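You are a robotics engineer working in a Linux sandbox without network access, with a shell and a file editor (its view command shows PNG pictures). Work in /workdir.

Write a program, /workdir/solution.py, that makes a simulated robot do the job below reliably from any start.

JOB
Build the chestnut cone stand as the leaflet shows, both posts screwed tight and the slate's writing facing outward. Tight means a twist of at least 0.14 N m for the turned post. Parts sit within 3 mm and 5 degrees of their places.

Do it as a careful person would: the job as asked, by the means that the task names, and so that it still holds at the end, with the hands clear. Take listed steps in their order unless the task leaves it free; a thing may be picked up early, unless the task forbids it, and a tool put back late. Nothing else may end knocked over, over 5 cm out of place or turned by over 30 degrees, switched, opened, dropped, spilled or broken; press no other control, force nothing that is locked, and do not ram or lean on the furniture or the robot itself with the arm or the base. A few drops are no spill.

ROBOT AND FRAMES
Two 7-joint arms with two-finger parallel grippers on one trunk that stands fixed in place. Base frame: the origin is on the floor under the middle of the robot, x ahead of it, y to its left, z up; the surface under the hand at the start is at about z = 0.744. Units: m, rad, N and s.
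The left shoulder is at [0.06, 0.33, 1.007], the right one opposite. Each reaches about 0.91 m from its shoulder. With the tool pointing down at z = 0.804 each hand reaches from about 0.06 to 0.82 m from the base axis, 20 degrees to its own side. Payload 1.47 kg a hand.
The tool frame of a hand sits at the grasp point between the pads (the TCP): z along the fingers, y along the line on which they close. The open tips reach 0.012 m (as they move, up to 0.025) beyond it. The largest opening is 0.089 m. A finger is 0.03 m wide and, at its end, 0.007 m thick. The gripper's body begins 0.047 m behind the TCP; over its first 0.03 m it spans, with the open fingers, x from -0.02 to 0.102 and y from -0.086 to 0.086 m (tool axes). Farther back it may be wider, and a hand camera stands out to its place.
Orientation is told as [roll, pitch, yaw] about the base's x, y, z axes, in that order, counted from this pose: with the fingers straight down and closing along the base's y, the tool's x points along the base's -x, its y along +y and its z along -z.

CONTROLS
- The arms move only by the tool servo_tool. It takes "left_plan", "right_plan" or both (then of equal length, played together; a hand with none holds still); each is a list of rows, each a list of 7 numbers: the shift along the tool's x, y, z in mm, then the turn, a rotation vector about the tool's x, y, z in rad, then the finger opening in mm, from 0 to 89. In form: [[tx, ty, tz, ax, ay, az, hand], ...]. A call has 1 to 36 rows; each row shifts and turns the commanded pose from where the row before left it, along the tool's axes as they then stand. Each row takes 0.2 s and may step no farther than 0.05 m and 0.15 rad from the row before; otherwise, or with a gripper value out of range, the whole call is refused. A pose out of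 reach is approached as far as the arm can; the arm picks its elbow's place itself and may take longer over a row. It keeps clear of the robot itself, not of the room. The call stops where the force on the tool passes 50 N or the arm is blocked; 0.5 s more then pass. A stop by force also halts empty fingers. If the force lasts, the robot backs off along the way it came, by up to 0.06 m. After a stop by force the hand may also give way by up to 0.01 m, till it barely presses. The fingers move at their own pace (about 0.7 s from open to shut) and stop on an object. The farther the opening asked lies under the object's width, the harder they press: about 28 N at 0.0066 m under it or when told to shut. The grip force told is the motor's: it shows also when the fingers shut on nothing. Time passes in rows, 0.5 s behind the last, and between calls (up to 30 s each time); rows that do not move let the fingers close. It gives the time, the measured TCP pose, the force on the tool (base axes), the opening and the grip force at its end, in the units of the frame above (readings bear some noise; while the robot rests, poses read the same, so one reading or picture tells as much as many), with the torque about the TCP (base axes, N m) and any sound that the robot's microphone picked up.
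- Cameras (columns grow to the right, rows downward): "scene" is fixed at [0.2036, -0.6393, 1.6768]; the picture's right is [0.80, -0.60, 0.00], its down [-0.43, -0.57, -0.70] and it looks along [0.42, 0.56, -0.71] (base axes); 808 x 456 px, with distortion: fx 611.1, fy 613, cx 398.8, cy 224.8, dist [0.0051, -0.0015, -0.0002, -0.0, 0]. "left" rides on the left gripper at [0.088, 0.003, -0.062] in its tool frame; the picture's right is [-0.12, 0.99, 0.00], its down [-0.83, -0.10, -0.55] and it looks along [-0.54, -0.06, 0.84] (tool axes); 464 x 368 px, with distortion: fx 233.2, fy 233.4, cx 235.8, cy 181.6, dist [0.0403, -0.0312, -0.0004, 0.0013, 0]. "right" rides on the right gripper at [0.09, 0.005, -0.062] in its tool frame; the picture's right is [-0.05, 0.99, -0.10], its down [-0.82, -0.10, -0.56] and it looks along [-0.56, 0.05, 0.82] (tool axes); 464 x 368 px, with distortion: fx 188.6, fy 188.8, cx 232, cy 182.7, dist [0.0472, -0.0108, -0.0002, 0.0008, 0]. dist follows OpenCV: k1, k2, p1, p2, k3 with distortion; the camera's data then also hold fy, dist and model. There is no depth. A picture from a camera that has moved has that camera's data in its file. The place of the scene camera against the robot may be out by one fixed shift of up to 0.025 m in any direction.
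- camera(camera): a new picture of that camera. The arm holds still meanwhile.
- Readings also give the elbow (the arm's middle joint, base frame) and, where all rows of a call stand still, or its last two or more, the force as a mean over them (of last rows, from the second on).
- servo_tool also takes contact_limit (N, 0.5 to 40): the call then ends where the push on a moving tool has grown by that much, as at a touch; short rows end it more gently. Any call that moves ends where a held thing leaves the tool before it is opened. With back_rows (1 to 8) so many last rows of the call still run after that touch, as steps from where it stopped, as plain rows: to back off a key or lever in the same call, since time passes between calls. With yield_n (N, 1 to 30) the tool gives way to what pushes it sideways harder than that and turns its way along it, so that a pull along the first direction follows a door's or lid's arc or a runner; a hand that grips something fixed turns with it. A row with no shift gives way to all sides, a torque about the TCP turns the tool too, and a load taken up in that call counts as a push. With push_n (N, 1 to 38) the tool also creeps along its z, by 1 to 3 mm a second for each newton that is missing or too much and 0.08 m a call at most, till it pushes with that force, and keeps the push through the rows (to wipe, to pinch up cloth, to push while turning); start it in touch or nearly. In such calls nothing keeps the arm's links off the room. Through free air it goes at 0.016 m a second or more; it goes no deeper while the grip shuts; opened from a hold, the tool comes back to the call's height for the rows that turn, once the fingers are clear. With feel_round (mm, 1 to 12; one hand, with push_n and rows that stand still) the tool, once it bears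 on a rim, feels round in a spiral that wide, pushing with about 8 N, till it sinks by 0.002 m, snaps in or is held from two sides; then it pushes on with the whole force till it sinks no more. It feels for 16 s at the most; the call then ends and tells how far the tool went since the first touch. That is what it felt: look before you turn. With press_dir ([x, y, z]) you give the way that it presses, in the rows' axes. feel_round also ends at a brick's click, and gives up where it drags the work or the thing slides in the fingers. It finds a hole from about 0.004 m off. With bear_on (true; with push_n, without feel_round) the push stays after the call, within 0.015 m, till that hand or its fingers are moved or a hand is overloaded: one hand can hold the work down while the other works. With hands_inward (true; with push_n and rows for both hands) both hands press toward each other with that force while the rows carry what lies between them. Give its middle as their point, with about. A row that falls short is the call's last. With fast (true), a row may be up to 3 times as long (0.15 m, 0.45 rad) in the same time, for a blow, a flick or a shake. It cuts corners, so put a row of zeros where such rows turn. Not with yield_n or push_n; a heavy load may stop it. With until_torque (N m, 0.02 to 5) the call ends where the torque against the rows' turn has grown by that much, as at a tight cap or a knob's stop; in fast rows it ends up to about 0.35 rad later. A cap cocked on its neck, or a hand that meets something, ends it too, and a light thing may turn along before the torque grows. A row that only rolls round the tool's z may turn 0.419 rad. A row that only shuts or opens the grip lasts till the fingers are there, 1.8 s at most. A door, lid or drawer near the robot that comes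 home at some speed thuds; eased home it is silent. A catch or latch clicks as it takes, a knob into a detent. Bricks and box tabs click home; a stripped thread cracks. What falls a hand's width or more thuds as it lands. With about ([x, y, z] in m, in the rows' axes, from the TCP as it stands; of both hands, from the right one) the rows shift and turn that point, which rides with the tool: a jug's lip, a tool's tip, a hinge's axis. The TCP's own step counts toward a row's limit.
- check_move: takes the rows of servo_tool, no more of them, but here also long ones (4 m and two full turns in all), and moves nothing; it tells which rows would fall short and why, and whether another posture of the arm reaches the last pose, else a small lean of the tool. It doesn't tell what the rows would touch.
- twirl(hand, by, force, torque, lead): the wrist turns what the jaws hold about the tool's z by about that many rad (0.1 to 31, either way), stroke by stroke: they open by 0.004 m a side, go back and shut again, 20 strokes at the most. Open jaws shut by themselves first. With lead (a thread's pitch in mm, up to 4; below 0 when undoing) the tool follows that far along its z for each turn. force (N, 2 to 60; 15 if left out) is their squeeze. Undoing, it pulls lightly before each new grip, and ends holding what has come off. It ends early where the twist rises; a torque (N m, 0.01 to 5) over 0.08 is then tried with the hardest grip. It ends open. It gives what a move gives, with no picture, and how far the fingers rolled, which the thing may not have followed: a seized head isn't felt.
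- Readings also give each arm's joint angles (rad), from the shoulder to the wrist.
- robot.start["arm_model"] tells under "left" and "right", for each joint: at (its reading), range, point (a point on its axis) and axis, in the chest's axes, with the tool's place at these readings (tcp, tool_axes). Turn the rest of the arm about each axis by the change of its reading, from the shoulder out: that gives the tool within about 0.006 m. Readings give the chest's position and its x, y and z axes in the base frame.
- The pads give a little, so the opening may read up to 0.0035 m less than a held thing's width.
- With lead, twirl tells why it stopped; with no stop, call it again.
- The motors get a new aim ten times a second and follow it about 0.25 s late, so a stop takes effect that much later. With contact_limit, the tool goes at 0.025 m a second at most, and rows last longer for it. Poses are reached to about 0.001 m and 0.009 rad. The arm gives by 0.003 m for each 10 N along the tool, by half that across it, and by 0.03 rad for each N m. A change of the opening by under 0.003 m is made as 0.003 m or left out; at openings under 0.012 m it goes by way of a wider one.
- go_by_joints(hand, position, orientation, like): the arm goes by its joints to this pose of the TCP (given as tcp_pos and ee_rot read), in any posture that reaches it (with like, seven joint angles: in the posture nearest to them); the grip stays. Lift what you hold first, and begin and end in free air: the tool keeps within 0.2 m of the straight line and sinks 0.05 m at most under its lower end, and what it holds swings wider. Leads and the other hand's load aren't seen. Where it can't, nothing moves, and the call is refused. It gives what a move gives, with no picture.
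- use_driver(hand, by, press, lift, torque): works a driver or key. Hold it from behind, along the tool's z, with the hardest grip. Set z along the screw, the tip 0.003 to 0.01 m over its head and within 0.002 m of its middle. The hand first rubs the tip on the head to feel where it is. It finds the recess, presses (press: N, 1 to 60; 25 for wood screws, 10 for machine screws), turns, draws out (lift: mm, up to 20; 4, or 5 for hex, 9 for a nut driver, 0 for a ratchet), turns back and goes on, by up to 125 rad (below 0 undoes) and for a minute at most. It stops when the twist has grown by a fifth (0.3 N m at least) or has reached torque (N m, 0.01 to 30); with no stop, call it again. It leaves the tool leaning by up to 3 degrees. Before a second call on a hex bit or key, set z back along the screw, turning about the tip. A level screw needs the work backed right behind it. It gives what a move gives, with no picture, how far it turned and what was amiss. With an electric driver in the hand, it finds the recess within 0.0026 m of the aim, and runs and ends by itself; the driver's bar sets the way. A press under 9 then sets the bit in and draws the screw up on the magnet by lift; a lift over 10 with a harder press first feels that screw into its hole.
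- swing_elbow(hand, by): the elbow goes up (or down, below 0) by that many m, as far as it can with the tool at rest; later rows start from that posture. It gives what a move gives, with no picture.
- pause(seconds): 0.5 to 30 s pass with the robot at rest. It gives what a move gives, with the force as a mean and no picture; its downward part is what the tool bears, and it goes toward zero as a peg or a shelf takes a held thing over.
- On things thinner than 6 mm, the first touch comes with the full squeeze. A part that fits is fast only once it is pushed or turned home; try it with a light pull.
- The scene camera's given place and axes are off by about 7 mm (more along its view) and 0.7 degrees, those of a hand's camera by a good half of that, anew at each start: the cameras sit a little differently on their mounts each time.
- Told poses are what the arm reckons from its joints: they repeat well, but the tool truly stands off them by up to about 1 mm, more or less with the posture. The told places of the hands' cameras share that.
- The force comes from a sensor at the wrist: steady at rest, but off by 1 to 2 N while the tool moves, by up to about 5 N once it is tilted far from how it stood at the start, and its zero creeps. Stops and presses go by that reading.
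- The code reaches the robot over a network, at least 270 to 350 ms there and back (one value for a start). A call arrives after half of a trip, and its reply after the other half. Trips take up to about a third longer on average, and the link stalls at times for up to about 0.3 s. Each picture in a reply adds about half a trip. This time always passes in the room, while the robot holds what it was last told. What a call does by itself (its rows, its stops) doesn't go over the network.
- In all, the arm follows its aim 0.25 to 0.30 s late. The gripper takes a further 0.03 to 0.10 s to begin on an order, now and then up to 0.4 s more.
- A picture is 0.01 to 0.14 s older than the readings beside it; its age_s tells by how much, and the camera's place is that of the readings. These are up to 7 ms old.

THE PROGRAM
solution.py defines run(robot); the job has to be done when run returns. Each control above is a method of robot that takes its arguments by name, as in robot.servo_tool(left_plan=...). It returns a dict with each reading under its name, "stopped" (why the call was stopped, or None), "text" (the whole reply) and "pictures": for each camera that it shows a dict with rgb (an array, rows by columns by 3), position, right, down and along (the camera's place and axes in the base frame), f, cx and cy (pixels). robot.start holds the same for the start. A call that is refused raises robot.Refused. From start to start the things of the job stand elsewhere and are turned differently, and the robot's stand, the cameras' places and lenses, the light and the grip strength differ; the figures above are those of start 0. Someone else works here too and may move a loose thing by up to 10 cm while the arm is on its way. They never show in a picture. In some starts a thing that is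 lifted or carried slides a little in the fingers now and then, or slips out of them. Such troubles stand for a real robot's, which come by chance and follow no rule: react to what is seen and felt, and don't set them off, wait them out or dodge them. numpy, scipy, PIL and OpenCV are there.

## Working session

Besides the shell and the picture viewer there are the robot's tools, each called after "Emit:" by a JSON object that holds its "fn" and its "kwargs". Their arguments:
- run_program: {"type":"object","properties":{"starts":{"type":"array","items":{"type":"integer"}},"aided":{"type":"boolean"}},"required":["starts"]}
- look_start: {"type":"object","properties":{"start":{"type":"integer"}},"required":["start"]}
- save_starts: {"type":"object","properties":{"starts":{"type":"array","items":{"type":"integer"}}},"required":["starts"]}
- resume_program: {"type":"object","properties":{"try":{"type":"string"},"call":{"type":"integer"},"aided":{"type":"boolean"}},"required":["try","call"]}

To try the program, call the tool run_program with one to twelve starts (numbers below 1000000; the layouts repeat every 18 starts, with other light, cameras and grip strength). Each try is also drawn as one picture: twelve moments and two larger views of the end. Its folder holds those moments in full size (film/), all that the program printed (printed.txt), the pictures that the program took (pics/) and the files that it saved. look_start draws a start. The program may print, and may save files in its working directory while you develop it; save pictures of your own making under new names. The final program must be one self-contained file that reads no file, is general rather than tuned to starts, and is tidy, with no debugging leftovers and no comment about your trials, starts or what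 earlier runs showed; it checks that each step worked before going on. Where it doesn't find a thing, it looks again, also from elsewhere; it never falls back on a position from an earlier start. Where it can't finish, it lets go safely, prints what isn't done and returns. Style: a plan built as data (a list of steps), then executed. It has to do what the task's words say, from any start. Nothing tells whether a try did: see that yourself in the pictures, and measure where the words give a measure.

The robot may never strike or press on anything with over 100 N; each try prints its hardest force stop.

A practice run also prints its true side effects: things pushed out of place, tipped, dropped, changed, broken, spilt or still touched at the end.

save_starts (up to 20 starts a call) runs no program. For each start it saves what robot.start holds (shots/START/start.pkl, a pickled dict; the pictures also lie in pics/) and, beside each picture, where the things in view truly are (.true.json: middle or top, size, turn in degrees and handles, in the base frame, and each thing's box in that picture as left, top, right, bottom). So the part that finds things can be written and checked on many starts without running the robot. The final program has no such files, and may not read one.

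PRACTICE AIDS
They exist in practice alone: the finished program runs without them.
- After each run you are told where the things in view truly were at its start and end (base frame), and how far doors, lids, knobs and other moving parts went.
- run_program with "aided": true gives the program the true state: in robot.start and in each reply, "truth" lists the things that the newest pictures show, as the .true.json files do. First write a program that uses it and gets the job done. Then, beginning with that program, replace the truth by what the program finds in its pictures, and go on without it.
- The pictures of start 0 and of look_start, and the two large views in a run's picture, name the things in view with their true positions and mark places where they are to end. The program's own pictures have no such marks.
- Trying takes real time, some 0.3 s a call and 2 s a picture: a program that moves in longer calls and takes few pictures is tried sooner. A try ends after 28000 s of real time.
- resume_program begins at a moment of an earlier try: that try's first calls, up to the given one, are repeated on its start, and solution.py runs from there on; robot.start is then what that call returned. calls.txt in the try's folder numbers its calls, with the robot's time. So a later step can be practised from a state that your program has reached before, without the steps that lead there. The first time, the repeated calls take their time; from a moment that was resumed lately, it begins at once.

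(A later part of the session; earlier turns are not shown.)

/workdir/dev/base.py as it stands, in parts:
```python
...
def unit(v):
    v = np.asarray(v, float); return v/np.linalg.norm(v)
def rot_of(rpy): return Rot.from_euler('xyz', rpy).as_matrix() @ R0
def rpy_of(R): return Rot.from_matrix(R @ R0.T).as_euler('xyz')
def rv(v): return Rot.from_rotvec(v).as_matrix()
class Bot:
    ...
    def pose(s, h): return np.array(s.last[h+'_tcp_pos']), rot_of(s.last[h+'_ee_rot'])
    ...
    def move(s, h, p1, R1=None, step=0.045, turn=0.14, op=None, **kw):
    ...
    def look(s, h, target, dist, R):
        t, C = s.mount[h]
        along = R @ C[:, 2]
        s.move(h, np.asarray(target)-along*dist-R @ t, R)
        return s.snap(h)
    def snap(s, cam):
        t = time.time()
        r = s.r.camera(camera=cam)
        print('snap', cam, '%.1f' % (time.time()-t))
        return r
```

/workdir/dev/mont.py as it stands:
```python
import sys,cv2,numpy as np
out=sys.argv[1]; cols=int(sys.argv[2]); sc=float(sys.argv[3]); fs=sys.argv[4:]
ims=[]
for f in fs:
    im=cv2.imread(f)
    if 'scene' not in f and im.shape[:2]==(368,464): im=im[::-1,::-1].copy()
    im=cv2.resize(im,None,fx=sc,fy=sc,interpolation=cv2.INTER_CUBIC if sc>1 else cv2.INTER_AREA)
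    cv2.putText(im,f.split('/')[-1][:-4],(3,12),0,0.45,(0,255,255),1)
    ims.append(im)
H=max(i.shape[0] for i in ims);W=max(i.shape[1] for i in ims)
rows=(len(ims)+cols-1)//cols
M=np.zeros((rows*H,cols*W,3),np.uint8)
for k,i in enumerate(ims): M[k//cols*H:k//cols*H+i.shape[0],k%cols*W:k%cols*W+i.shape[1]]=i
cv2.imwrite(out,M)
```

View /workdir/pics/a.png

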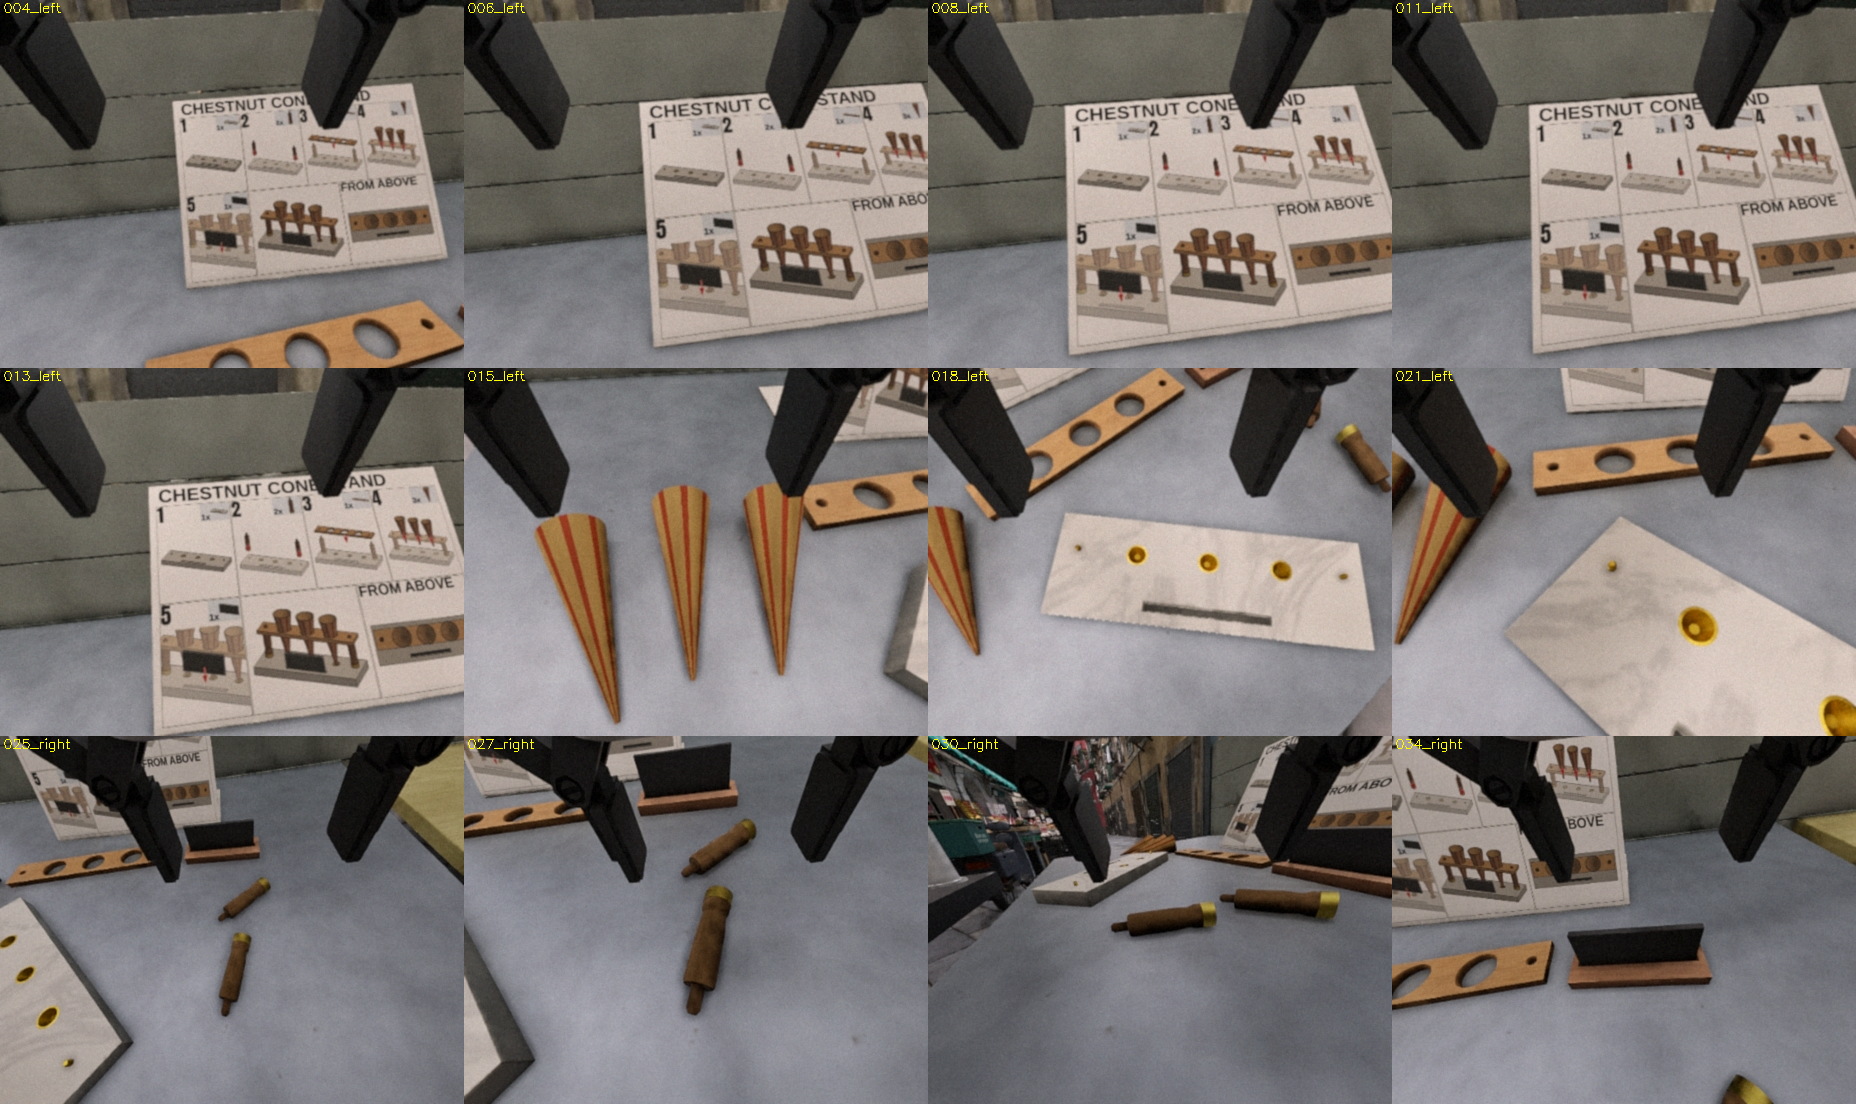

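Emit:
{"fn": "save_starts", "kwargs": {"starts": [18,19,20,21,22,23,24,25,26,27,28,29,30,31,32,33,34,35,36,37]}}

```text
shots/18: start.pkl, pics/000_scene.true.json, pics/000_right.true.json, pics/000_left.true.json
shots/19: start.pkl, pics/000_scene.true.json, pics/000_right.true.json, pics/000_left.true.json
shots/20: start.pkl, pics/000_scene.true.json, pics/000_right.true.json, pics/000_left.true.json
shots/21: start.pkl, pics/000_scene.true.json, pics/000_right.true.json, pics/000_left.true.json
shots/22: start.pkl, pics/000_scene.true.json, pics/000_right.true.json, pics/000_left.true.json
shots/23: start.pkl, pics/000_scene.true.json, pics/000_right.true.json, pics/000_left.true.json
shots/24: start.pkl, pics/000_scene.true.json, pics/000_right.true.json, pics/000_left.true.json
shots/25: start.pkl, pics/000_scene.true.json, pics/000_right.true.json, pics/000_left.true.json
shots/26: start.pkl, pics/000_scene.true.json, pics/000_right.true.json, pics/000_left.true.json
shots/27: start.pkl, pics/000_scene.true.json, pics/000_right.true.json, pics/000_left.true.json
shots/28: start.pkl, pics/000_scene.true.json, pics/000_right.true.json, pics/000_left.true.json
shots/29: start.pkl, pics/000_scene.true.json, pics/000_right.true.json, pics/000_left.true.json
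shots/30: start.pkl, pics/000_scene.true.json, pics/000_right.true.json, pics/000_left.true.json
shots/31: start.pkl, pics/000_scene.true.json, pics/000_right.true.json, pics/000_left.true.json
shots/32: start.pkl, pics/000_scene.true.json, pics/000_right.true.json, pics/000_left.true.json
shots/33: start.pkl, pics/000_scene.true.json, pics/000_right.true.json, pics/000_left.true.json
shots/34: start.pkl, pics/000_scene.true.json, pics/000_right.true.json, pics/000_left.true.json
shots/35: start.pkl, pics/000_scene.true.json, pics/000_right.true.json, pics/000_left.true.json
shots/36: start.pkl, pics/000_scene.true.json, pics/000_right.true.json, pics/000_left.true.json
shots/37: start.pkl, pics/000_scene.true.json, pics/000_right.true.json, pics/000_left.true.json
```

```bash
cd /workdir; cat > dev/truth.py <<'EOF'
import json
def truth(s):
    seen={}
    for c in ['scene','left','right']:
        for t in json.load(open(f'/workdir/shots/{s}/pics/000_{c}.true.json'))['things']:
            seen[(t['name'],tuple(t['centre']))]=t
    return [seen[k] for k in sorted(seen)]
EOF
cd dev; python3 -c "
from truth import truth
for s in [0,18,36,1,19,37,2,20,3,21,4,22,5,23,24,25,26,27,28,29,30,31,32,33,16,34,35]:
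    T=truth(s)
    f=[t for t in T if 'foot' in t['name']][0]
    print(s,'s=%.3f'%(f['size'][0]/.34),' '.join('%s(%.2f,%.2f,%d%s)'%(t['name'].split()[1][0],*t['centre'][:2],t['yaw'],'' if t['tilt'] in (0,80,91) else ' T%d'%t['tilt']) for t in T if 'holder' not in t['name']))
"
```

```text
0 s=1.053 r(0.83,-0.01,95) f(0.56,-0.01,-133) c(0.71,0.39,106) c(0.73,0.22,78) c(0.74,0.31,88) s(0.83,-0.30,88) p(0.56,-0.31,163) p(0.68,-0.34,129)
18 s=1.053 r(0.83,-0.01,95) f(0.56,-0.01,-133) c(0.71,0.39,106) c(0.73,0.22,78) c(0.74,0.31,88) s(0.83,-0.30,88) p(0.56,-0.31,163) p(0.68,-0.34,129)
36 s=1.053 r(0.83,-0.01,95) f(0.56,-0.01,-133) c(0.71,0.39,106) c(0.73,0.22,78) c(0.74,0.31,88) s(0.83,-0.30,88) p(0.56,-0.31,163) p(0.68,-0.34,129)
1 s=0.924 r(0.75,0.07,-80) f(0.48,0.12,-27) c(0.64,0.39,100) c(0.64,0.29,114) c(0.74,-0.29,-165) s(0.62,0.49,2) p(0.48,-0.18,-137) p(0.54,-0.07,53)
19 s=0.924 r(0.75,0.07,-80) f(0.48,0.12,-27) c(0.64,0.39,100) c(0.64,0.29,114) c(0.74,-0.29,-165) s(0.62,0.49,2) p(0.48,-0.18,-137) p(0.54,-0.07,53)
37 s=0.924 r(0.75,0.07,-80) f(0.48,0.12,-27) c(0.64,0.39,100) c(0.64,0.29,114) c(0.74,-0.29,-165) s(0.62,0.49,2) p(0.48,-0.18,-137) p(0.54,-0.07,53)
2 s=1.050 r(0.88,-0.11,78) f(0.59,0.09,-10) c(0.69,0.43,87) c(0.71,0.37,73) c(0.72,0.27,83) s(0.75,-0.35,114) p(0.50,-0.28,-5) p(0.72,-0.09,-44)
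20 s=1.050 r(0.88,-0.11,78) f(0.59,0.09,-10) c(0.69,0.43,87) c(0.71,0.37,73) c(0.72,0.27,83) s(0.75,-0.35,114) p(0.50,-0.28,-5) p(0.72,-0.09,-44)
3 s=0.932 r(0.80,-0.12,87) f(0.55,-0.05,-138) c(0.68,0.20,108) c(0.70,0.30,-82) c(0.70,-0.37,153) s(0.71,0.40,-175) p(0.55,-0.50,97) p(0.56,-0.29,133)
21 s=0.932 r(0.80,-0.12,87) f(0.55,-0.05,-138) c(0.68,0.20,108) c(0.70,0.30,-82) c(0.70,-0.37,153) s(0.71,0.40,-175) p(0.55,-0.50,97) p(0.56,-0.29,133)
4 s=0.950 r(0.82,-0.15,71) f(0.59,0.03,163) c(0.69,-0.47,-17) c(0.71,0.23,87) c(0.71,0.29,93) s(0.72,0.14,166) p(0.61,-0.18,131) p(0.70,-0.12,9)
22 s=0.950 r(0.82,-0.15,71) f(0.59,0.03,163) c(0.69,-0.47,-17) c(0.71,0.23,87) c(0.71,0.29,93) s(0.72,0.14,166) p(0.61,-0.18,131) p(0.70,-0.12,9)
5 s=0.953 r(0.84,0.04,83) f(0.62,0.10,-63) c(0.68,0.32,78) c(0.69,0.52,83) c(0.77,-0.29,11) s(0.69,0.39,-176) p(0.60,-0.25,-87) p(0.86,-0.18,51)
23 s=0.953 r(0.84,0.04,83) f(0.62,0.10,-63) c(0.68,0.32,78) c(0.69,0.52,83) c(0.77,-0.29,11) s(0.69,0.39,-176) p(0.60,-0.25,-87) p(0.86,-0.18,51)
24 s=0.997 r(0.75,-0.12,76) f(0.59,-0.04,52) c(0.70,0.28,88) c(0.72,0.37,95) c(0.73,0.20,94) s(0.81,-0.38,113) p(0.55,-0.36,-64) p(0.68,-0.37,179)
25 s=0.994 r(0.86,0.09,-91) f(0.69,-0.00,-78) c(0.67,0.38,95) c(0.67,0.49,82) c(0.68,0.29,101) s(0.86,-0.18,96) p(0.57,-0.35,-71) p(0.61,-0.22,-170)
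26 s=0.997 r(0.73,-0.02,90) f(0.50,-0.11,-170) c(0.65,-0.32,5) c(0.69,0.30,72) c(0.71,0.38,-87) s(0.71,0.22,-25) p(0.48,-0.44,82) p(0.48,-0.32,-179)
27 s=1.021 r(0.83,-0.06,-73) f(0.53,-0.01,168) c(0.66,0.24,81) c(0.68,0.40,99) c(0.81,-0.35,155) s(0.69,0.33,-7) p(0.66,-0.26,-73) p(0.69,-0.39,-166)
28 s=1.079 r(0.86,-0.07,-92) f(0.57,-0.02,-10) c(0.71,0.26,89) c(0.72,0.34,110) c(0.72,0.17,87) s(0.83,-0.44,101) p(0.56,-0.26,-41) p(0.67,-0.25,-179)
29 s=1.041 r(0.82,-0.08,-95) f(0.70,-0.04,-93) c(0.70,0.22,78) c(0.71,0.31,87) c(0.71,-0.40,-172) s(0.73,0.38,3) p(0.52,-0.13,133) p(0.61,0.05,79)
30 s=1.050 r(0.82,-0.15,84) f(0.57,-0.11,149) c(0.67,0.08,90) c(0.69,0.20,101) c(0.69,0.29,105) s(0.70,-0.51,104) p(0.46,-0.52,28) p(0.58,-0.39,-4)
31 s=0.932 r(0.85,0.16,91) f(0.64,0.06,37) c(0.69,0.45,102) c(0.70,0.35,96) c(0.70,0.27,103) s(0.83,-0.30,101) p(0.65,-0.23,-162) p(0.76,-0.31,91)
32 s=1.062 r(0.86,-0.05,-93) f(0.58,-0.01,-20) c(0.64,0.43,110) c(0.66,0.32,84) c(0.67,0.23,89) s(0.77,-0.33,97) p(0.52,-0.32,66) p(0.66,-0.28,107)
33 s=0.974 r(0.83,-0.05,98) f(0.61,-0.02,-39) c(0.69,0.20,90) c(0.71,0.39,79) c(0.72,0.27,103) s(0.85,-0.36,93) p(0.47,-0.30,51) p(0.66,-0.29,165)
16 s=1.032 r(0.87,-0.08,-103) f(0.56,-0.01,153) c(0.67,0.40,112) c(0.71,0.18,107) c(0.90,-0.35,180) s(0.69,0.29,7) p(0.59,-0.27,-160) p(0.68,-0.26,90)
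34 s=1.032 r(0.87,-0.08,-103) f(0.56,-0.01,153) c(0.67,0.40,112) c(0.71,0.18,107) c(0.90,-0.35,180) s(0.69,0.29,7) p(0.59,-0.27,-160) p(0.68,-0.26,90)
35 s=0.971 r(0.85,-0.15,-110) f(0.58,-0.10,-128) c(0.71,0.22,102) c(0.71,0.15,99) c(0.72,0.34,89) s(0.86,-0.40,64) p(0.49,-0.35,132) p(0.71,-0.38,100)
```

```bash
cd /workdir/dev; cat > k0.py <<'EOF'
import pickle,numpy as np
from base import *
np.set_printoptions(precision=4,suppress=True,linewidth=200)
for s in (0,5):
  d=pickle.load(open(f'../shots/{s}/start.pkl','rb'))
  for h in ('left','right'):
    m=d['arm_model'][h]
    P=np.array(m['point']);A=np.array(m['axis']);t=np.array(m['tcp']);R=np.array(m['tool_axes'])
    for i in range(7):
        Q=rv(-unit(A[i])*m['at'][i])
        for j in range(i+1,7):
            P[j]=P[i]+Q@(P[j]-P[i]);A[j]=Q@A[j]
        t=P[i]+Q@(t-P[i]);R=Q@R
    print(h);print(np.c_[P,A]);print(t);print(R)
EOF
python3 k0.py | head -26
```

```text
left
[[ 0.06    0.33    0.      0.      0.     -1.    ]
 [ 0.06    0.33    0.     -0.0001  1.      0.    ]
 [ 0.06    0.33    0.293  -0.0001 -0.     -1.    ]
 [ 0.1125  0.33    0.293  -0.0001  0.9999 -0.    ]
 [ 0.0351  0.33    0.6355 -0.0001  0.     -1.    ]
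 [ 0.0351  0.33    0.6355 -0.      1.      0.    ]
 [-0.041   0.33    0.7325 -0.0001 -0.     -1.    ]]
[-0.0409  0.3299  0.8823]
[[-1.      0.0001  0.0005]
 [-0.0001 -1.      0.    ]
 [ 0.0005  0.      1.    ]]
right
[[ 0.06   -0.33    0.      0.      0.      1.    ]
 [ 0.06   -0.33    0.     -0.0001  1.      0.    ]
 [ 0.06   -0.33    0.293   0.0001 -0.      1.    ]
 [ 0.1125 -0.33    0.293  -0.      1.     -0.    ]
 [ 0.035  -0.33    0.6355  0.0001  0.0001  1.    ]
 [ 0.035  -0.33    0.6355 -0.      1.     -0.    ]
 [-0.041  -0.33    0.7325 -0.      0.0001  1.    ]]
[-0.0409 -0.3299  0.8823]
[[-1.     -0.     -0.0006]
 [ 0.     -1.      0.0001]
 [-0.0006  0.0001  1.    ]]
left
[[ 0.06    0.33    0.      0.      0.     -1.    ]
```

```bash
cd /workdir/dev; cat >> base.py <<'EOF'
def rz(a):
    a = np.asarray(a, float); c, s, o = np.cos(a), np.sin(a), np.zeros(a.shape)
    return np.stack([c, -s, o, s, c, o, o, o, o+1], -1).reshape(a.shape+(3, 3))
def ry(a):
    a = np.asarray(a, float); c, s, o = np.cos(a), np.sin(a), np.zeros(a.shape)
    return np.stack([c, o, s, o, o+1, o, -s, o, c], -1).reshape(a.shape+(3, 3))
def wrap(a): return (a+np.pi) % (2*np.pi)-np.pi
UPPER = np.array([0.0525, 0, 0.293]); FORE = np.array([-0.0775, 0, 0.3425]); HAND = np.array([-0.076, 0, 0.2468])
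LIM = np.array([[-3.05433, 3.05433], [-2.02458, 2.05949], [-3.05433, 3.05433], [-0.05236, 3.15905], [-3.05433, 3.05433], [-1.65806, 3.10669], [-3.05433, 3.05433]])
class Kin:
    def __init__(s, h):
        s.S = np.array([0.06, 0.33 if h == 'left' else -0.33, 1.007])
        s.sg = np.array([-1, 1, -1, 1, -1, 1, -1.]) if h == 'left' else np.ones(7)
    def fk(s, q):
        q = np.asarray(q)*s.sg
        R3 = rz(q[..., 0]) @ ry(q[..., 1]) @ rz(q[..., 2]); R4 = R3 @ ry(q[..., 3]); R6 = R4 @ rz(q[..., 4]) @ ry(q[..., 5])
        E = s.S+R3 @ UPPER; W = E+R4 @ FORE
        return W+R6 @ HAND, R6 @ rz(q[..., 6]+np.pi), E, W
    def ik(s, p, R, n=121):
        q7 = np.linspace(-3.0, 3.0, n)
        R6 = R @ rz(-np.pi-q7)
        v = p-R6 @ HAND-s.S
        a, b = np.linalg.norm(UPPER), np.linalg.norm(FORE)
        c = ((v*v).sum(1)-a*a-b*b)/(2*a*b)
        q4 = np.arccos(np.clip(c, -1, 1))+np.arctan2(UPPER[0], UPPER[2])-np.arctan2(FORE[0], FORE[2])
        v4 = ry(-q4) @ UPPER+FORE
        v6 = np.einsum('nji,nj->ni', R6, v)
        s5 = -v6[:, 1]/v4[:, 0]
        ok = (abs(c) < 1) & (abs(s5) < 1)
        q7, R6, q4, v4, v6 = [np.concatenate([x[ok]]*2) for x in (q7, R6, q4, v4, v6)]
        q5 = wrap(np.r_[np.arcsin(s5[ok]), np.pi-np.arcsin(s5[ok])])
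        q6 = wrap(np.arctan2(v4[:, 0]*np.cos(q5), v4[:, 2])-np.arctan2(v6[:, 0], v6[:, 2]))
        R3 = R6 @ (ry(q4) @ rz(q5) @ ry(q6)).swapaxes(1, 2)
        q1 = np.arctan2(R3[:, 1, 2], R3[:, 0, 2]); q2 = np.arccos(np.clip(R3[:, 2, 2], -1, 1)); q3 = np.arctan2(R3[:, 2, 1], -R3[:, 2, 0])
        q = np.r_[np.c_[q1, q2, q3, q4, q5, q6, q7], np.c_[wrap(q1+np.pi), -q2, wrap(q3+np.pi), q4, q5, q6, q7]]*s.sg
        return q[((q > LIM[:, 0]) & (q < LIM[:, 1])).all(1)]
    def best(s, p, R):
        q = s.ik(np.asarray(p), R)
        if not len(q): return None
        c = (q[:, 2])**2+0.3*q[:, 0]**2+0.3*q[:, 4]**2
        return q[np.argmin(c)]
EOF
python3 -c "
from base import *
np.set_printoptions(precision=3,suppress=True,linewidth=200)
d=pickle.load(open('../shots/0/start.pkl','rb'))
for h in ('left','right'):
    k=Kin(h);q=d[h+'_joint angles'];p,R,E,W=k.fk(q);print(p,d[h+'_tcp_pos'],rpy_of(R),E,d[h+'_elbow'])
    Q=k.ik(p,R);print(len(Q),Q[np.argmin(abs(Q-q).sum(1))],q,abs(k.fk(Q)[0]-p).max(),k.best(p,R))
"
cd ..; cat dev/base.py > solution.py; cat >> solution.py <<'EOF'
def run(robot):
    np.set_printoptions(precision=3,suppress=True,linewidth=200)
    b = Bot(robot); h='right'; k=Kin(h)
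    def J(): print('    q', b.last[h+'_joint angles'], 'elbow', b.last[h+'_elbow'])
    def go(p,rpy):
        q=k.best(p,rot_of(rpy)); print('go', p, rpy, q)
        t=time.time()
        try:
            b.last=robot.go_by_joints(hand=h,position=list(p),orientation=list(rpy),like=[float(x) for x in q])
            print('   ',b.last['clock'],b.last[h+'_tcp_pos'],b.last[h+'_ee_rot'],b.last['stopped'],'real',time.time()-t, [l for l in b.last['text'].split('\n') if not l.startswith(('left','right','chest','clock'))]); J()
        except robot.Refused as e: print('refused',e)
    go([0.5,-0.3,1.0],[0,0,np.pi])
    b.move(h,[0.5,-0.3,0.95]); J()
    b.move(h,[0.5,-0.1,0.95]); J()
    b.move(h,[0.6,0.0,0.95]); J()
    b.move(h,[0.5,-0.3,1.0]); J()
    b.move(h,[0.5,-0.3,1.0],rot_of([0,0,np.pi/2])); J()
    b.move(h,[0.5,-0.3,1.0],rot_of([0,0,np.pi])); J()
    r=robot.check_move(right_plan=[[100,0,0,0,0,0,89],[100,0,0,0,0,0,89],[100,0,0,0,0,0,89]]); print(r['text']); print({a:v for a,v in r.items() if a not in('text','truth')})
    b.move(h,[0.7,-0.4,0.85]); J()
    for x in (0.75,0.76,0.77,0.775,0.78,0.79):
        b.move(h,[x,-0.4,0.85]); J(); print(k.best(*b.pose(h)))
    b.move(h,[0.6,-0.3,1.0]); J()
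    for a in (0.5,1.0,1.3,1.57):
        b.move(h,[0.6,-0.3,1.0],ry(-a)@rot_of([0,0,np.pi])); J(); print(k.best(*b.pose(h)))
    b.snap('scene')
    b.move(h,[0.8,-0.3,1.0]); J()
    b.move(h,[0.6,-0.1,1.0],rz(1.3)@b.pose(h)[1]); J(); print(k.best(*b.pose(h)))
    b.snap('scene')
    b.look('left',[0.58,-0.18,1.0],0.42,rot_of([0,-0.9,-1.2]))
    b.move('left',[0.4,0.4,1.05],rot_of([0,0,0]))
    go([0.5,-0.3,1.0],[0,0,0.5])
    go([0.5,-0.3,1.0],[0,0,-0.5])
    go([0.5,-0.29,1.0],[0,0,-0.5])
EOF
```

```text
[0.414 0.208 1.066] [0.4137, 0.2074, 1.0662] [ 0.    -0.001  0.   ] [0.058 0.442 1.283] [0.058, 0.442, 1.283]
154 [ 1.246 -0.504 -0.711  2.098 -0.324  1.445 -2.5  ] [1.244, -0.503, -0.71, 2.098, -0.323, 1.445, -2.501] 5.273559366969494e-16 [ 0.183 -0.358  0.125  2.111  0.044  1.386 -2.85 ]
[ 0.462 -0.654  1.092] [0.4627, -0.653, 1.0914] [ 0.     0.    -0.001] [ 0.143 -0.375  1.289] [0.143, -0.3752, 1.289]
91 [-0.145  0.163 -0.597  1.517  0.092  1.49   2.4  ] [-0.227, 0.155, -0.503, 1.517, 0.075, 1.489, 2.412] 6.661338147750939e-16 [-0.539  0.139 -0.154  1.518  0.022  1.487  2.45 ]
```

Emit:
{"fn": "run_program", "kwargs": {"starts": [2]}}

```text
start 2: the program ran to its end; ended at 70 s after 30 calls; force stops 0; side effects: none; picture: runs/004_start2/film.png
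truly, at the start (base frame, m): marble foot middle [0.594, 0.085, 0.75], turned -10.0 degrees; holed rail middle [0.88, -0.106, 0.739], turned 78.0 degrees; paper cone middle [0.724, 0.271, 0.749], turned 83.0 degrees; paper cone middle [0.71, 0.371, 0.749], turned 73.0 degrees; paper cone middle [0.686, 0.433, 0.749], turned 87.0 degrees; price slate middle [0.747, -0.347, 0.771], turned 114.0 degrees; turned post middle [0.502, -0.284, 0.746], turned -5.0 degrees; turned post middle [0.717, -0.093, 0.746], turned -44.0 degrees
truly, at the end (base frame, m): marble foot middle [0.594, 0.085, 0.75], turned -10.0 degrees; holed rail middle [0.88, -0.106, 0.739], turned 78.0 degrees; paper cone middle [0.724, 0.271, 0.749], turned 83.0 degrees; paper cone middle [0.71, 0.371, 0.749], turned 73.0 degrees; paper cone middle [0.686, 0.433, 0.749], turned 87.0 degrees; price slate middle [0.747, -0.347, 0.771], turned 114.0 degrees; turned post middle [0.502, -0.284, 0.746], turned -5.0 degrees; turned post middle [0.717, -0.093, 0.746], turned -44.0 degrees; slate holder middle [0.747, -0.347, 0.741], turned -66.0 degrees
326, 1.3029]
[-0.037 -0.087  0.098  2.231 -0.05   0.498  0.1  ]
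move right [ 0.6 -0.3  1. ] err mm [-0.3 -0.3 -1.7] rad [-0.    -0.     0.002] None F [-0.5, -0.8, -0.6] w 0.0888 0.0 clk 38.6 real 1.5 []
    q [-1.044, -0.155, 1.044, 2.595, -0.209, -0.387, 0.304] elbow [0.09, -0.291, 1.3009]
[ 0.187 -0.065 -0.024  2.584  0.363 -0.395 -0.25 ]
move right [ 0.6 -0.3  1. ] err mm [0.3 0.3 0.9] rad [ 0.001  0.001 -0.006] None F [0.3, -0.5, 0.3] w 0.0888 0.1 clk 40.2 real 1.2 []
    q [-1.934, -0.34, 1.941, 2.651, -0.065, -0.941, 0.353] elbow [0.1471, -0.2391, 1.277]
[ 0.15   0.145 -0.025  2.647  0.154 -0.953 -0.05 ]
move right [ 0.6 -0.3  1. ] err mm [-0.4 -0.4  0.2] rad [0.001 0.003 0.005] None F [0.3, -0.3, -0.2] w 0.0888 0.1 clk 41.6 real 0.9 []
    q [-2.154, -0.689, 2.145, 2.588, 0.091, -1.377, 0.55] elbow [0.2122, -0.1799, 1.215]
[ 0.129  0.422 -0.032  2.575  0.096 -1.422  0.   ]
snap scene 0.9
move right [ 0.8 -0.3  1. ] err mm [ 0.8 -0.1 -0.2] rad [-0.001 -0.004  0.   ] None F [0.2, -0.4, 0.0] w 0.0888 0.0 clk 44.2 real 1.6 []
    q [-2.506, -1.012, 2.274, 1.794, 0.065, -0.979, 0.668] elbow [0.298, -0.2041, 1.133]
move right [ 0.6 -0.1  1. ] err mm [-0.3 -0.6  0.5] rad [-0.     0.    -0.005] None F [0.7, 0.0, -0.1] w 0.0888 0.0 clk 47.2 real 1.9 []
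    q [-2.861, -0.881, 2.716, 1.656, -1.157, -1.655, 0.714] elbow [0.3119, -0.2801, 1.1571]
[ 0.08   0.832 -0.155  1.672 -1.307 -1.514  0.65 ]
snap scene 1.3
move left [0.479 0.109 1.113] err mm [-0.2  1.2  1.1] rad [-0.002  0.    -0.003] None F [0.9, -2.2, -1.7] w 0.0888 0.0 clk 51.7 real 2.6 []
snap left 1.1
move left [0.4  0.4  1.05] err mm [-0.2 -1.7 -0.5] rad [-0.002 -0.002  0.004] None F [-0.4, -0.3, -0.2] w 0.0888 0.2 clk 56.1 real 2.5 []
go [0.5, -0.3, 1.0] [0, 0, 0.5] [-0.032 -0.115  0.095  2.072  0.012  1.184  2.7  ]
    61.0 [0.5004, -0.3002, 1.0002] [-0.002, 0.002, 0.499] None real 3.5199387073516846 []
    q [-0.033, -0.113, 0.098, 2.068, 0.009, 1.187, 2.704] elbow [0.0791, -0.3249, 1.304]
go [0.5, -0.3, 1.0] [0, 0, -0.5] [-0.201 -0.119  0.256  2.072  0.032  1.185 -2.6  ]
    68.0 [0.5004, -0.3, 1.0001] [0.0, 0.005, -0.497] None real 4.647011041641235 []
    q [-0.131, -0.113, 0.19, 2.066, 0.026, 1.189, -2.597] elbow [0.0792, -0.3231, 1.304]
go [0.5, -0.29, 1.0] [0, 0, -0.5] [ 0.101 -0.112 -0.009  2.069 -0.001  1.185 -2.55 ]
    69.4 [0.5003, -0.2902, 1.0001] [0.0, 0.003, -0.499] None real 1.1565849781036377 []
    q [0.108, -0.11, -0.017, 2.065, 0.0, 1.189, -2.552] elbow [0.0799, -0.329, 1.3041]
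```

```bash
cd /workdir/runs/004_start2; sed 's/ F \[.*clk/ clk/' printed.txt | cut -c1-330 | head -56;  python3 /workdir/dev/mont.py /workdir/pics/a.png 2 1 $(ls pics/*.png | grep -v 000_ | tail -2)
```

```text
go [0.5, -0.3, 1.0] [0, 0, 3.141592653589793] [-0.118 -0.117  0.177  2.072  0.022  1.185  0.05 ]
    3.8 [0.4997, -0.2997, 1.0001] [0.0, 0.002, 3.138] None real 2.639821767807007 []
    q [-0.026, -0.117, 0.091, 2.073, 0.01, 1.183, 0.063] elbow [0.078, -0.3261, 1.3042]
move right [ 0.5  -0.3   0.95] err mm [ 0.6  0.  -0.4] rad [ 0.    -0.     0.002] None clk 5.1 real 0.9 []
    q [-0.024, -0.073, 0.091, 2.176, 0.007, 1.038, 0.063] elbow [0.091, -0.326, 1.3028]
move right [ 0.5  -0.1   0.95] err mm [-0.9 -1.1  0.3] rad [-0.002  0.    -0.   ] None clk 7.9 real 2.2 []
    q [0.19, 0.105, 0.302, 1.97, -0.037, 1.07, 0.51] elbow [0.1358, -0.2989, 1.293]
move right [0.6  0.   0.95] err mm [0.2 0.6 0.1] rad [-0.002  0.002 -0.   ] None clk 9.6 real 1.2 []
    q [0.291, 0.625, 0.386, 1.26, -0.234, 1.302, 0.675] elbow [0.2559, -0.2498, 1.2159]
move right [ 0.5 -0.3  1. ] err mm [-0.1  1.1 -1.2] rad [ 0.004 -0.002  0.002] None clk 12.9 real 2.2 []
    q [-0.15, -0.117, 0.211, 2.075, 0.026, 1.18, 0.051] elbow [0.078, -0.322, 1.304]
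move right [ 0.5 -0.3  1. ] err mm [ 0.2 -1.4 -0.3] rad [-0.003  0.001  0.001] None clk 17.0 real 2.9 []
    q [-0.222, -0.117, 0.276, 2.07, 0.031, 1.187, 1.607] elbow [0.079, -0.32, 1.3041]
move right [ 0.5 -0.3  1. ] err mm [-0.6  0.3 -0.6] rad [-0.     0.002  0.004] None clk 20.5 real 2.2 []
    q [-0.126, -0.117, 0.185, 2.073, 0.023, 1.185, 0.047] elbow [0.0781, -0.3232, 1.304]
right hand would fall short: row 3 (row 3: the arm is stretched; short by 0.062 m and 0.0 rad; no clear posture reaches the last pose from here; it does with the tool turned by [0.0, -0.524, 0.0] rad about the base axes)
{'stopped': None, 'right hand would fall short': 'row 3 (row 3: the arm is stretched; short by 0.062 m and 0.0 rad; no clear posture reaches the last pose from here; it does with the tool turned by [0.0, -0.524, 0.0] rad about the base axes)', 'pictures': {}}
move right [ 0.7  -0.4   0.85] err mm [-0.2 -0.4  1.7] rad [ 0.003  0.002 -0.005] None clk 23.9 real 1.9 []
    q [-0.209, 0.714, 0.14, 1.361, -0.099, 1.077, -0.054] elbow [0.288, -0.3711, 1.1939]
move right [ 0.75 -0.4   0.85] err mm [ 0.1 -1.6 -0.7] rad [-0.    -0.     0.002] None clk 26.0 real 1.5 []
    q [-0.168, 0.956, 0.127, 0.946, -0.106, 1.248, -0.059] elbow [0.327, -0.3691, 1.1329]
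[-0.112  0.956  0.016  0.942 -0.011  1.248 -0.1  ]
move right [ 0.76 -0.4   0.85] err mm [-1.2  1.  -0.5] rad [0. 0. 0.] None clk 27.2 real 1.1 []
    q [-0.155, 1.021, 0.124, 0.833, -0.106, 1.299, -0.059] elbow [0.3352, -0.366, 1.116]
[-0.1    1.016  0.001  0.835  0.002  1.295 -0.1  ]
move right [ 0.77 -0.4   0.85] err mm [ 0.9  0.4 -0.2] rad [0. 0. 0.] None clk 29.2 real 1.2 []
    q [-0.136, 1.143, 0.119, 0.607, -0.106, 1.396, -0.068] elbow [0.346, -0.3631, 1.081]
[-0.098  1.146 -0.003  0.599  0.005  1.401 -0.1  ]
move right [ 0.775 -0.4    0.85 ] err mm [-0.2 -0.1  0.5] rad [ 0.001 -0.004 -0.   ] None clk 30.3 real 0.7 []
    q [-0.119, 1.267, 0.11, 0.377, -0.101, 1.499, -0.079] elbow [0.354, -0.359, 1.045]
[-0.099  1.228 -0.     0.447  0.004  1.467 -0.1  ]
move right [ 0.78 -0.4   0.85] err mm [-5.4 -0.1  0.1] rad [-0.     0.002  0.   ] None clk 31.4 real 0.7 []
    q [-0.12, 1.265, 0.11, 0.38, -0.101, 1.499, -0.079] elbow [0.354, -0.359, 1.045]
None
move right [ 0.79 -0.4   0.85] err mm [-15.4  -0.1   0. ] rad [0. 0. 0.] None clk 32.5 real 1.1 []
    q [-0.12, 1.267, 0.11, 0.38, -0.101, 1.499, -0.079] elbow [0.354, -0.359, 1.045]
None
move right [ 0.6 -0.3  1. ] err mm [-0.3  1.  -2.1] rad [ 0.     0.001 -0.002] None clk 35.0 real 1.6 []
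    q [-0.019, 0.223, 0.084, 1.674, -0.016, 1.248, 0.07] elbow [0.1759, -0.3279, 1.2811]
move right [ 0.6 -0.3  1. ] err mm [0.8 0.3 2.7] rad [-0.003 -0.001  0.   ] None clk 36.7 real 1.1 []
    q [-0.023, -0.086, 0.084, 2.231, -0.052, 0.499, 0.101] elbow [0.0872, -0.326, 1.3029]
[-0.037 -0.087  0.098  2.231 -0.05   0.498  0.1  ]
move right [ 0.6 -0.3  1. ] err mm [-0.3 -0.3 -1.7] rad [-0.    -0.     0.002] None clk 38.6 real 1.5 []
    q [-1.044, -0.155, 1.044, 2.595, -0.209, -0.387, 0.304] elbow [0.09, -0.291, 1.3009]
[ 0.187 -0.065 -0.024  2.584  0.363 -0.395 -0.25 ]
move right [ 0.6 -0.3  1. ] err mm [0.3 0.3 0.9] rad [ 0.001  0.001 -0.006] None clk 40.2 real 1.2 []
    q [-1.934, -0.34, 1.941, 2.651, -0.065, -0.941, 0.353] elbow [0.1471, -0.2391, 1.277]
[ 0.15   0.145 -0.025  2.647  0.154 -0.953 -0.05 ]
move right [ 0.6 -0.3  1. ] err mm [-0.4 -0.4  0.2] rad [0.001 0.003 0.005] None clk 41.6 real 0.9 []
    q [-2.154, -0.689, 2.145, 2.588, 0.091, -1.377, 0.55] elbow [0.2122, -0.1799, 1.215]
[ 0.129  0.422 -0.032  2.575  0.096 -1.422  0.   ]
snap scene 0.9
move right [ 0.8 -0.3  1. ] err mm [ 0.8 -0.1 -0.2] rad [-0.001 -0.004  0.   ] None clk 44.2 real 1.6 []
    q [-2.506, -1.012, 2.274, 1.794, 0.065, -0.979, 0.668] elbow [0.298, -0.2041, 1.133]
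move right [ 0.6 -0.1  1. ] err mm [-0.3 -0.6  0.5] rad [-0.     0.    -0.005] None clk 47.2 real 1.9 []
    q [-2.861, -0.881, 2.716, 1.656, -1.157, -1.655, 0.714] elbow [0.3119, -0.2801, 1.1571]
```

View /workdir/pics/a.png

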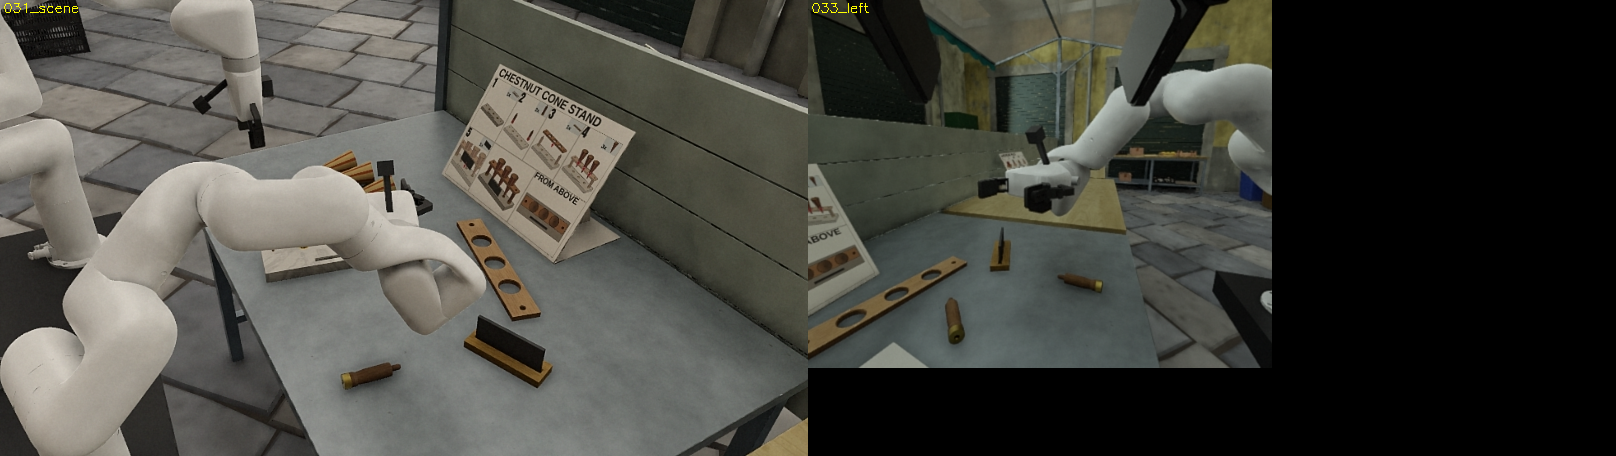

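```bash
cd /workdir; cat >> dev/base.py <<'EOF'
def goj(b, h, p, R, q=None):
    k = Kin(h); p = np.asarray(p, float)
    if q is None: q = k.best(p, R)
    if q is None:
        print('unreachable', p); return False
    try:
        b.last = b.r.go_by_joints(hand=h, position=[float(x) for x in p], orientation=[float(x) for x in rpy_of(R)], like=[float(x) for x in q])
        if b.last['stopped']: print('goj stopped', b.last['stopped'])
        return True
    except b.r.Refused as e:
        print('refused', e); return False
def hop(b, h, p, R, zs=0.98):
    p0, R0_ = b.pose(h); k = Kin(h)
    if k.best(p, R) is None:
        print('unreachable', p); return False
    def up(p, R):
        u = np.array([p[0], p[1], max(p[2], zs)])
        while k.best(u, R) is None: u[:2] += 0.01*unit((k.S-u)[:2])
        return u
    if p0[2] < zs-0.01: goj(b, h, up(p0, R0_), R0_)
    if p[2] < zs-0.01: goj(b, h, up(p, R), R)
    return goj(b, h, p, R)
def view(b, h, target, dist, yaw, pitch):
    R = rot_of([0, pitch, np.radians(yaw)]); t, C = b.mount[h]
    if hop(b, h, np.asarray(target)-R @ C[:, 2]*dist-R @ t+R @ C[:, 1]*dist*0.15, R): return b.r.camera(camera=h)
EOF
cat dev/base.py > solution.py; cat >> solution.py <<'EOF'
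def run(robot):
    b = Bot(robot)
    goj(b,'left',[0.35,0.5,1.05],rot_of([0,0,2.0]))
    h='right'
    F=[0.561,-0.006,0.773]
    for yaw,pitch,d in ((63,0.3,0.28),(63,0,0.24),(110,0.2,0.3),(153,0.3,0.33),(200,0.3,0.3),(243,0.4,0.28),(243,0,0.24),(290,0.2,0.3),(333,0.1,0.32)):
        view(b,h,F,d,yaw,pitch)
    S=[0.69,-0.085,0.775]
    for yaw,pitch,d in ((63,0,0.15),(153,0,0.15),(243,0,0.15),(333,-0.3,0.15),(63,-0.6,0.16)):
        view(b,h,S,d,yaw,pitch)
    for yaw,pitch,d in ((63,0.4,0.16),(153,0.2,0.16),(243,0.0,0.16)):
        view(b,h,[0.575,0.025,0.775],d,yaw,pitch)
    for yaw,pitch,d in ((110,0.3,0.16),(110,-0.3,0.17),(200,0,0.17),(290,0.3,0.16),(200,-0.4,0.18)):
        view(b,h,[0.594,-0.266,0.761],d,yaw,pitch)
    view(b,h,[0.682,-0.3,0.761],0.17,90,-0.6)
    for t,yaw,pitch,d in (([0.85,-0.15,0.76],-20,0,0.2),([0.86,-0.1,0.76],40,0,0.3),([0.85,-0.15,0.76],180,0.7,0.22),([0.86,-0.1,0.76],190,0.8,0.3),([0.9,-0.35,0.76],180,0.8,0.24),([0.9,-0.35,0.76],-20,-0.2,0.24),([0.9,-0.3,0.76],-50,-0.4,0.24)):
        view(b,h,t,d,yaw,pitch)
    hop(b,h,[0.35,-0.5,1.05],rot_of([0,0,2.0]))
    h='left'
    for yaw,pitch,d in ((63,0.3,0.28),(153,0.3,0.33),(243,0,0.24),(290,0.2,0.3),(20,0.1,0.32)):
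        view(b,h,F,d,yaw,pitch)
    for yaw,pitch,d in ((97,0,0.22),(97,-0.4,0.22),(187,0.3,0.22),(277,0,0.22),(277,-0.4,0.22),(30,0,0.22)):
        view(b,h,[0.691,0.29,0.79],d,yaw,pitch)
    for yaw,pitch,d in ((110,0.4,0.21),(200,0.1,0.21),(290,-0.3,0.21)):
        view(b,h,[0.674,0.4,0.77],d,yaw,pitch)
EOF
```

```text
(no output)
```

Emit:
{"fn": "run_program", "kwargs": {"starts": [16], "aided": true}}

```text
start 16: the program ran to its end; ended at 222 s after 135 calls; force stops 0; side effects: none; picture: runs/005_start16/film.png
truly, at the start (base frame, m): marble foot middle [0.561, -0.006, 0.764], turned 153.0 degrees; holed rail middle [0.867, -0.076, 0.754], turned -103.0 degrees; paper cone middle [0.712, 0.183, 0.764], turned 107.0 degrees; paper cone middle [0.9, -0.354, 0.764], turned 180.0 degrees; paper cone middle [0.674, 0.4, 0.764], turned 112.0 degrees; price slate middle [0.691, 0.29, 0.785], turned 7.0 degrees; turned post middle [0.682, -0.26, 0.761], turned 90.0 degrees; turned post middle [0.594, -0.266, 0.761], turned -160.0 degrees; slate holder middle [0.691, 0.29, 0.756], turned -173.0 degrees
truly, at the end (base frame, m): marble foot middle [0.561, -0.006, 0.764], turned 153.0 degrees; holed rail middle [0.867, -0.076, 0.754], turned -103.0 degrees; paper cone middle [0.712, 0.183, 0.764], turned 107.0 degrees; paper cone middle [0.9, -0.354, 0.764], turned 180.0 degrees; paper cone middle [0.674, 0.4, 0.764], turned 112.0 degrees; price slate middle [0.691, 0.29, 0.785], turned 7.0 degrees; turned post middle [0.682, -0.26, 0.761], turned 90.0 degrees; turned post middle [0.594, -0.266, 0.761], turned -160.0 degrees; slate holder middle [0.691, 0.29, 0.756], turned -173.0 degrees
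unreachable [0.57256722 0.04476552 0.96855561]
unreachable [0.59880162 0.0838792  0.84358535]
unreachable [ 0.86949103 -0.14865629  0.885786  ]
unreachable [ 0.83846191 -0.09987066  0.980729  ]
unreachable [ 0.87678148 -0.33055109  0.92132276]
unreachable [ 0.86938015 -0.24743059  0.91245089]
```

```bash
cd /workdir/runs/005_start16; ls pics/*.png | grep -v 000_ | tr '\n' ' '; python3 /workdir/dev/mont.py /workdir/pics/a.png 6 0.6 $(ls pics/*.png | grep -v 000_ | tail -n +4)
```

```text
pics/005_right.png pics/008_right.png pics/011_right.png pics/013_right.png pics/017_right.png pics/022_right.png pics/026_right.png pics/028_right.png pics/032_right.png pics/037_right.png pics/042_right.png pics/047_right.png pics/052_right.png pics/057_right.png pics/062_right.png pics/067_right.png pics/072_right.png pics/077_right.png pics/082_right.png pics/087_right.png pics/092_right.png pics/097_right.png pics/102_right.png pics/106_right.png pics/111_left.png pics/114_left.png pics/117_left.png pics/121_left.png pics/123_left.png pics/127_left.png pics/131_left.png pics/136_left.png pics/140_left.png pics/145_left.png pics/150_left.png pics/154_left.png pics/159_left.png pics/163_left.png 
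```

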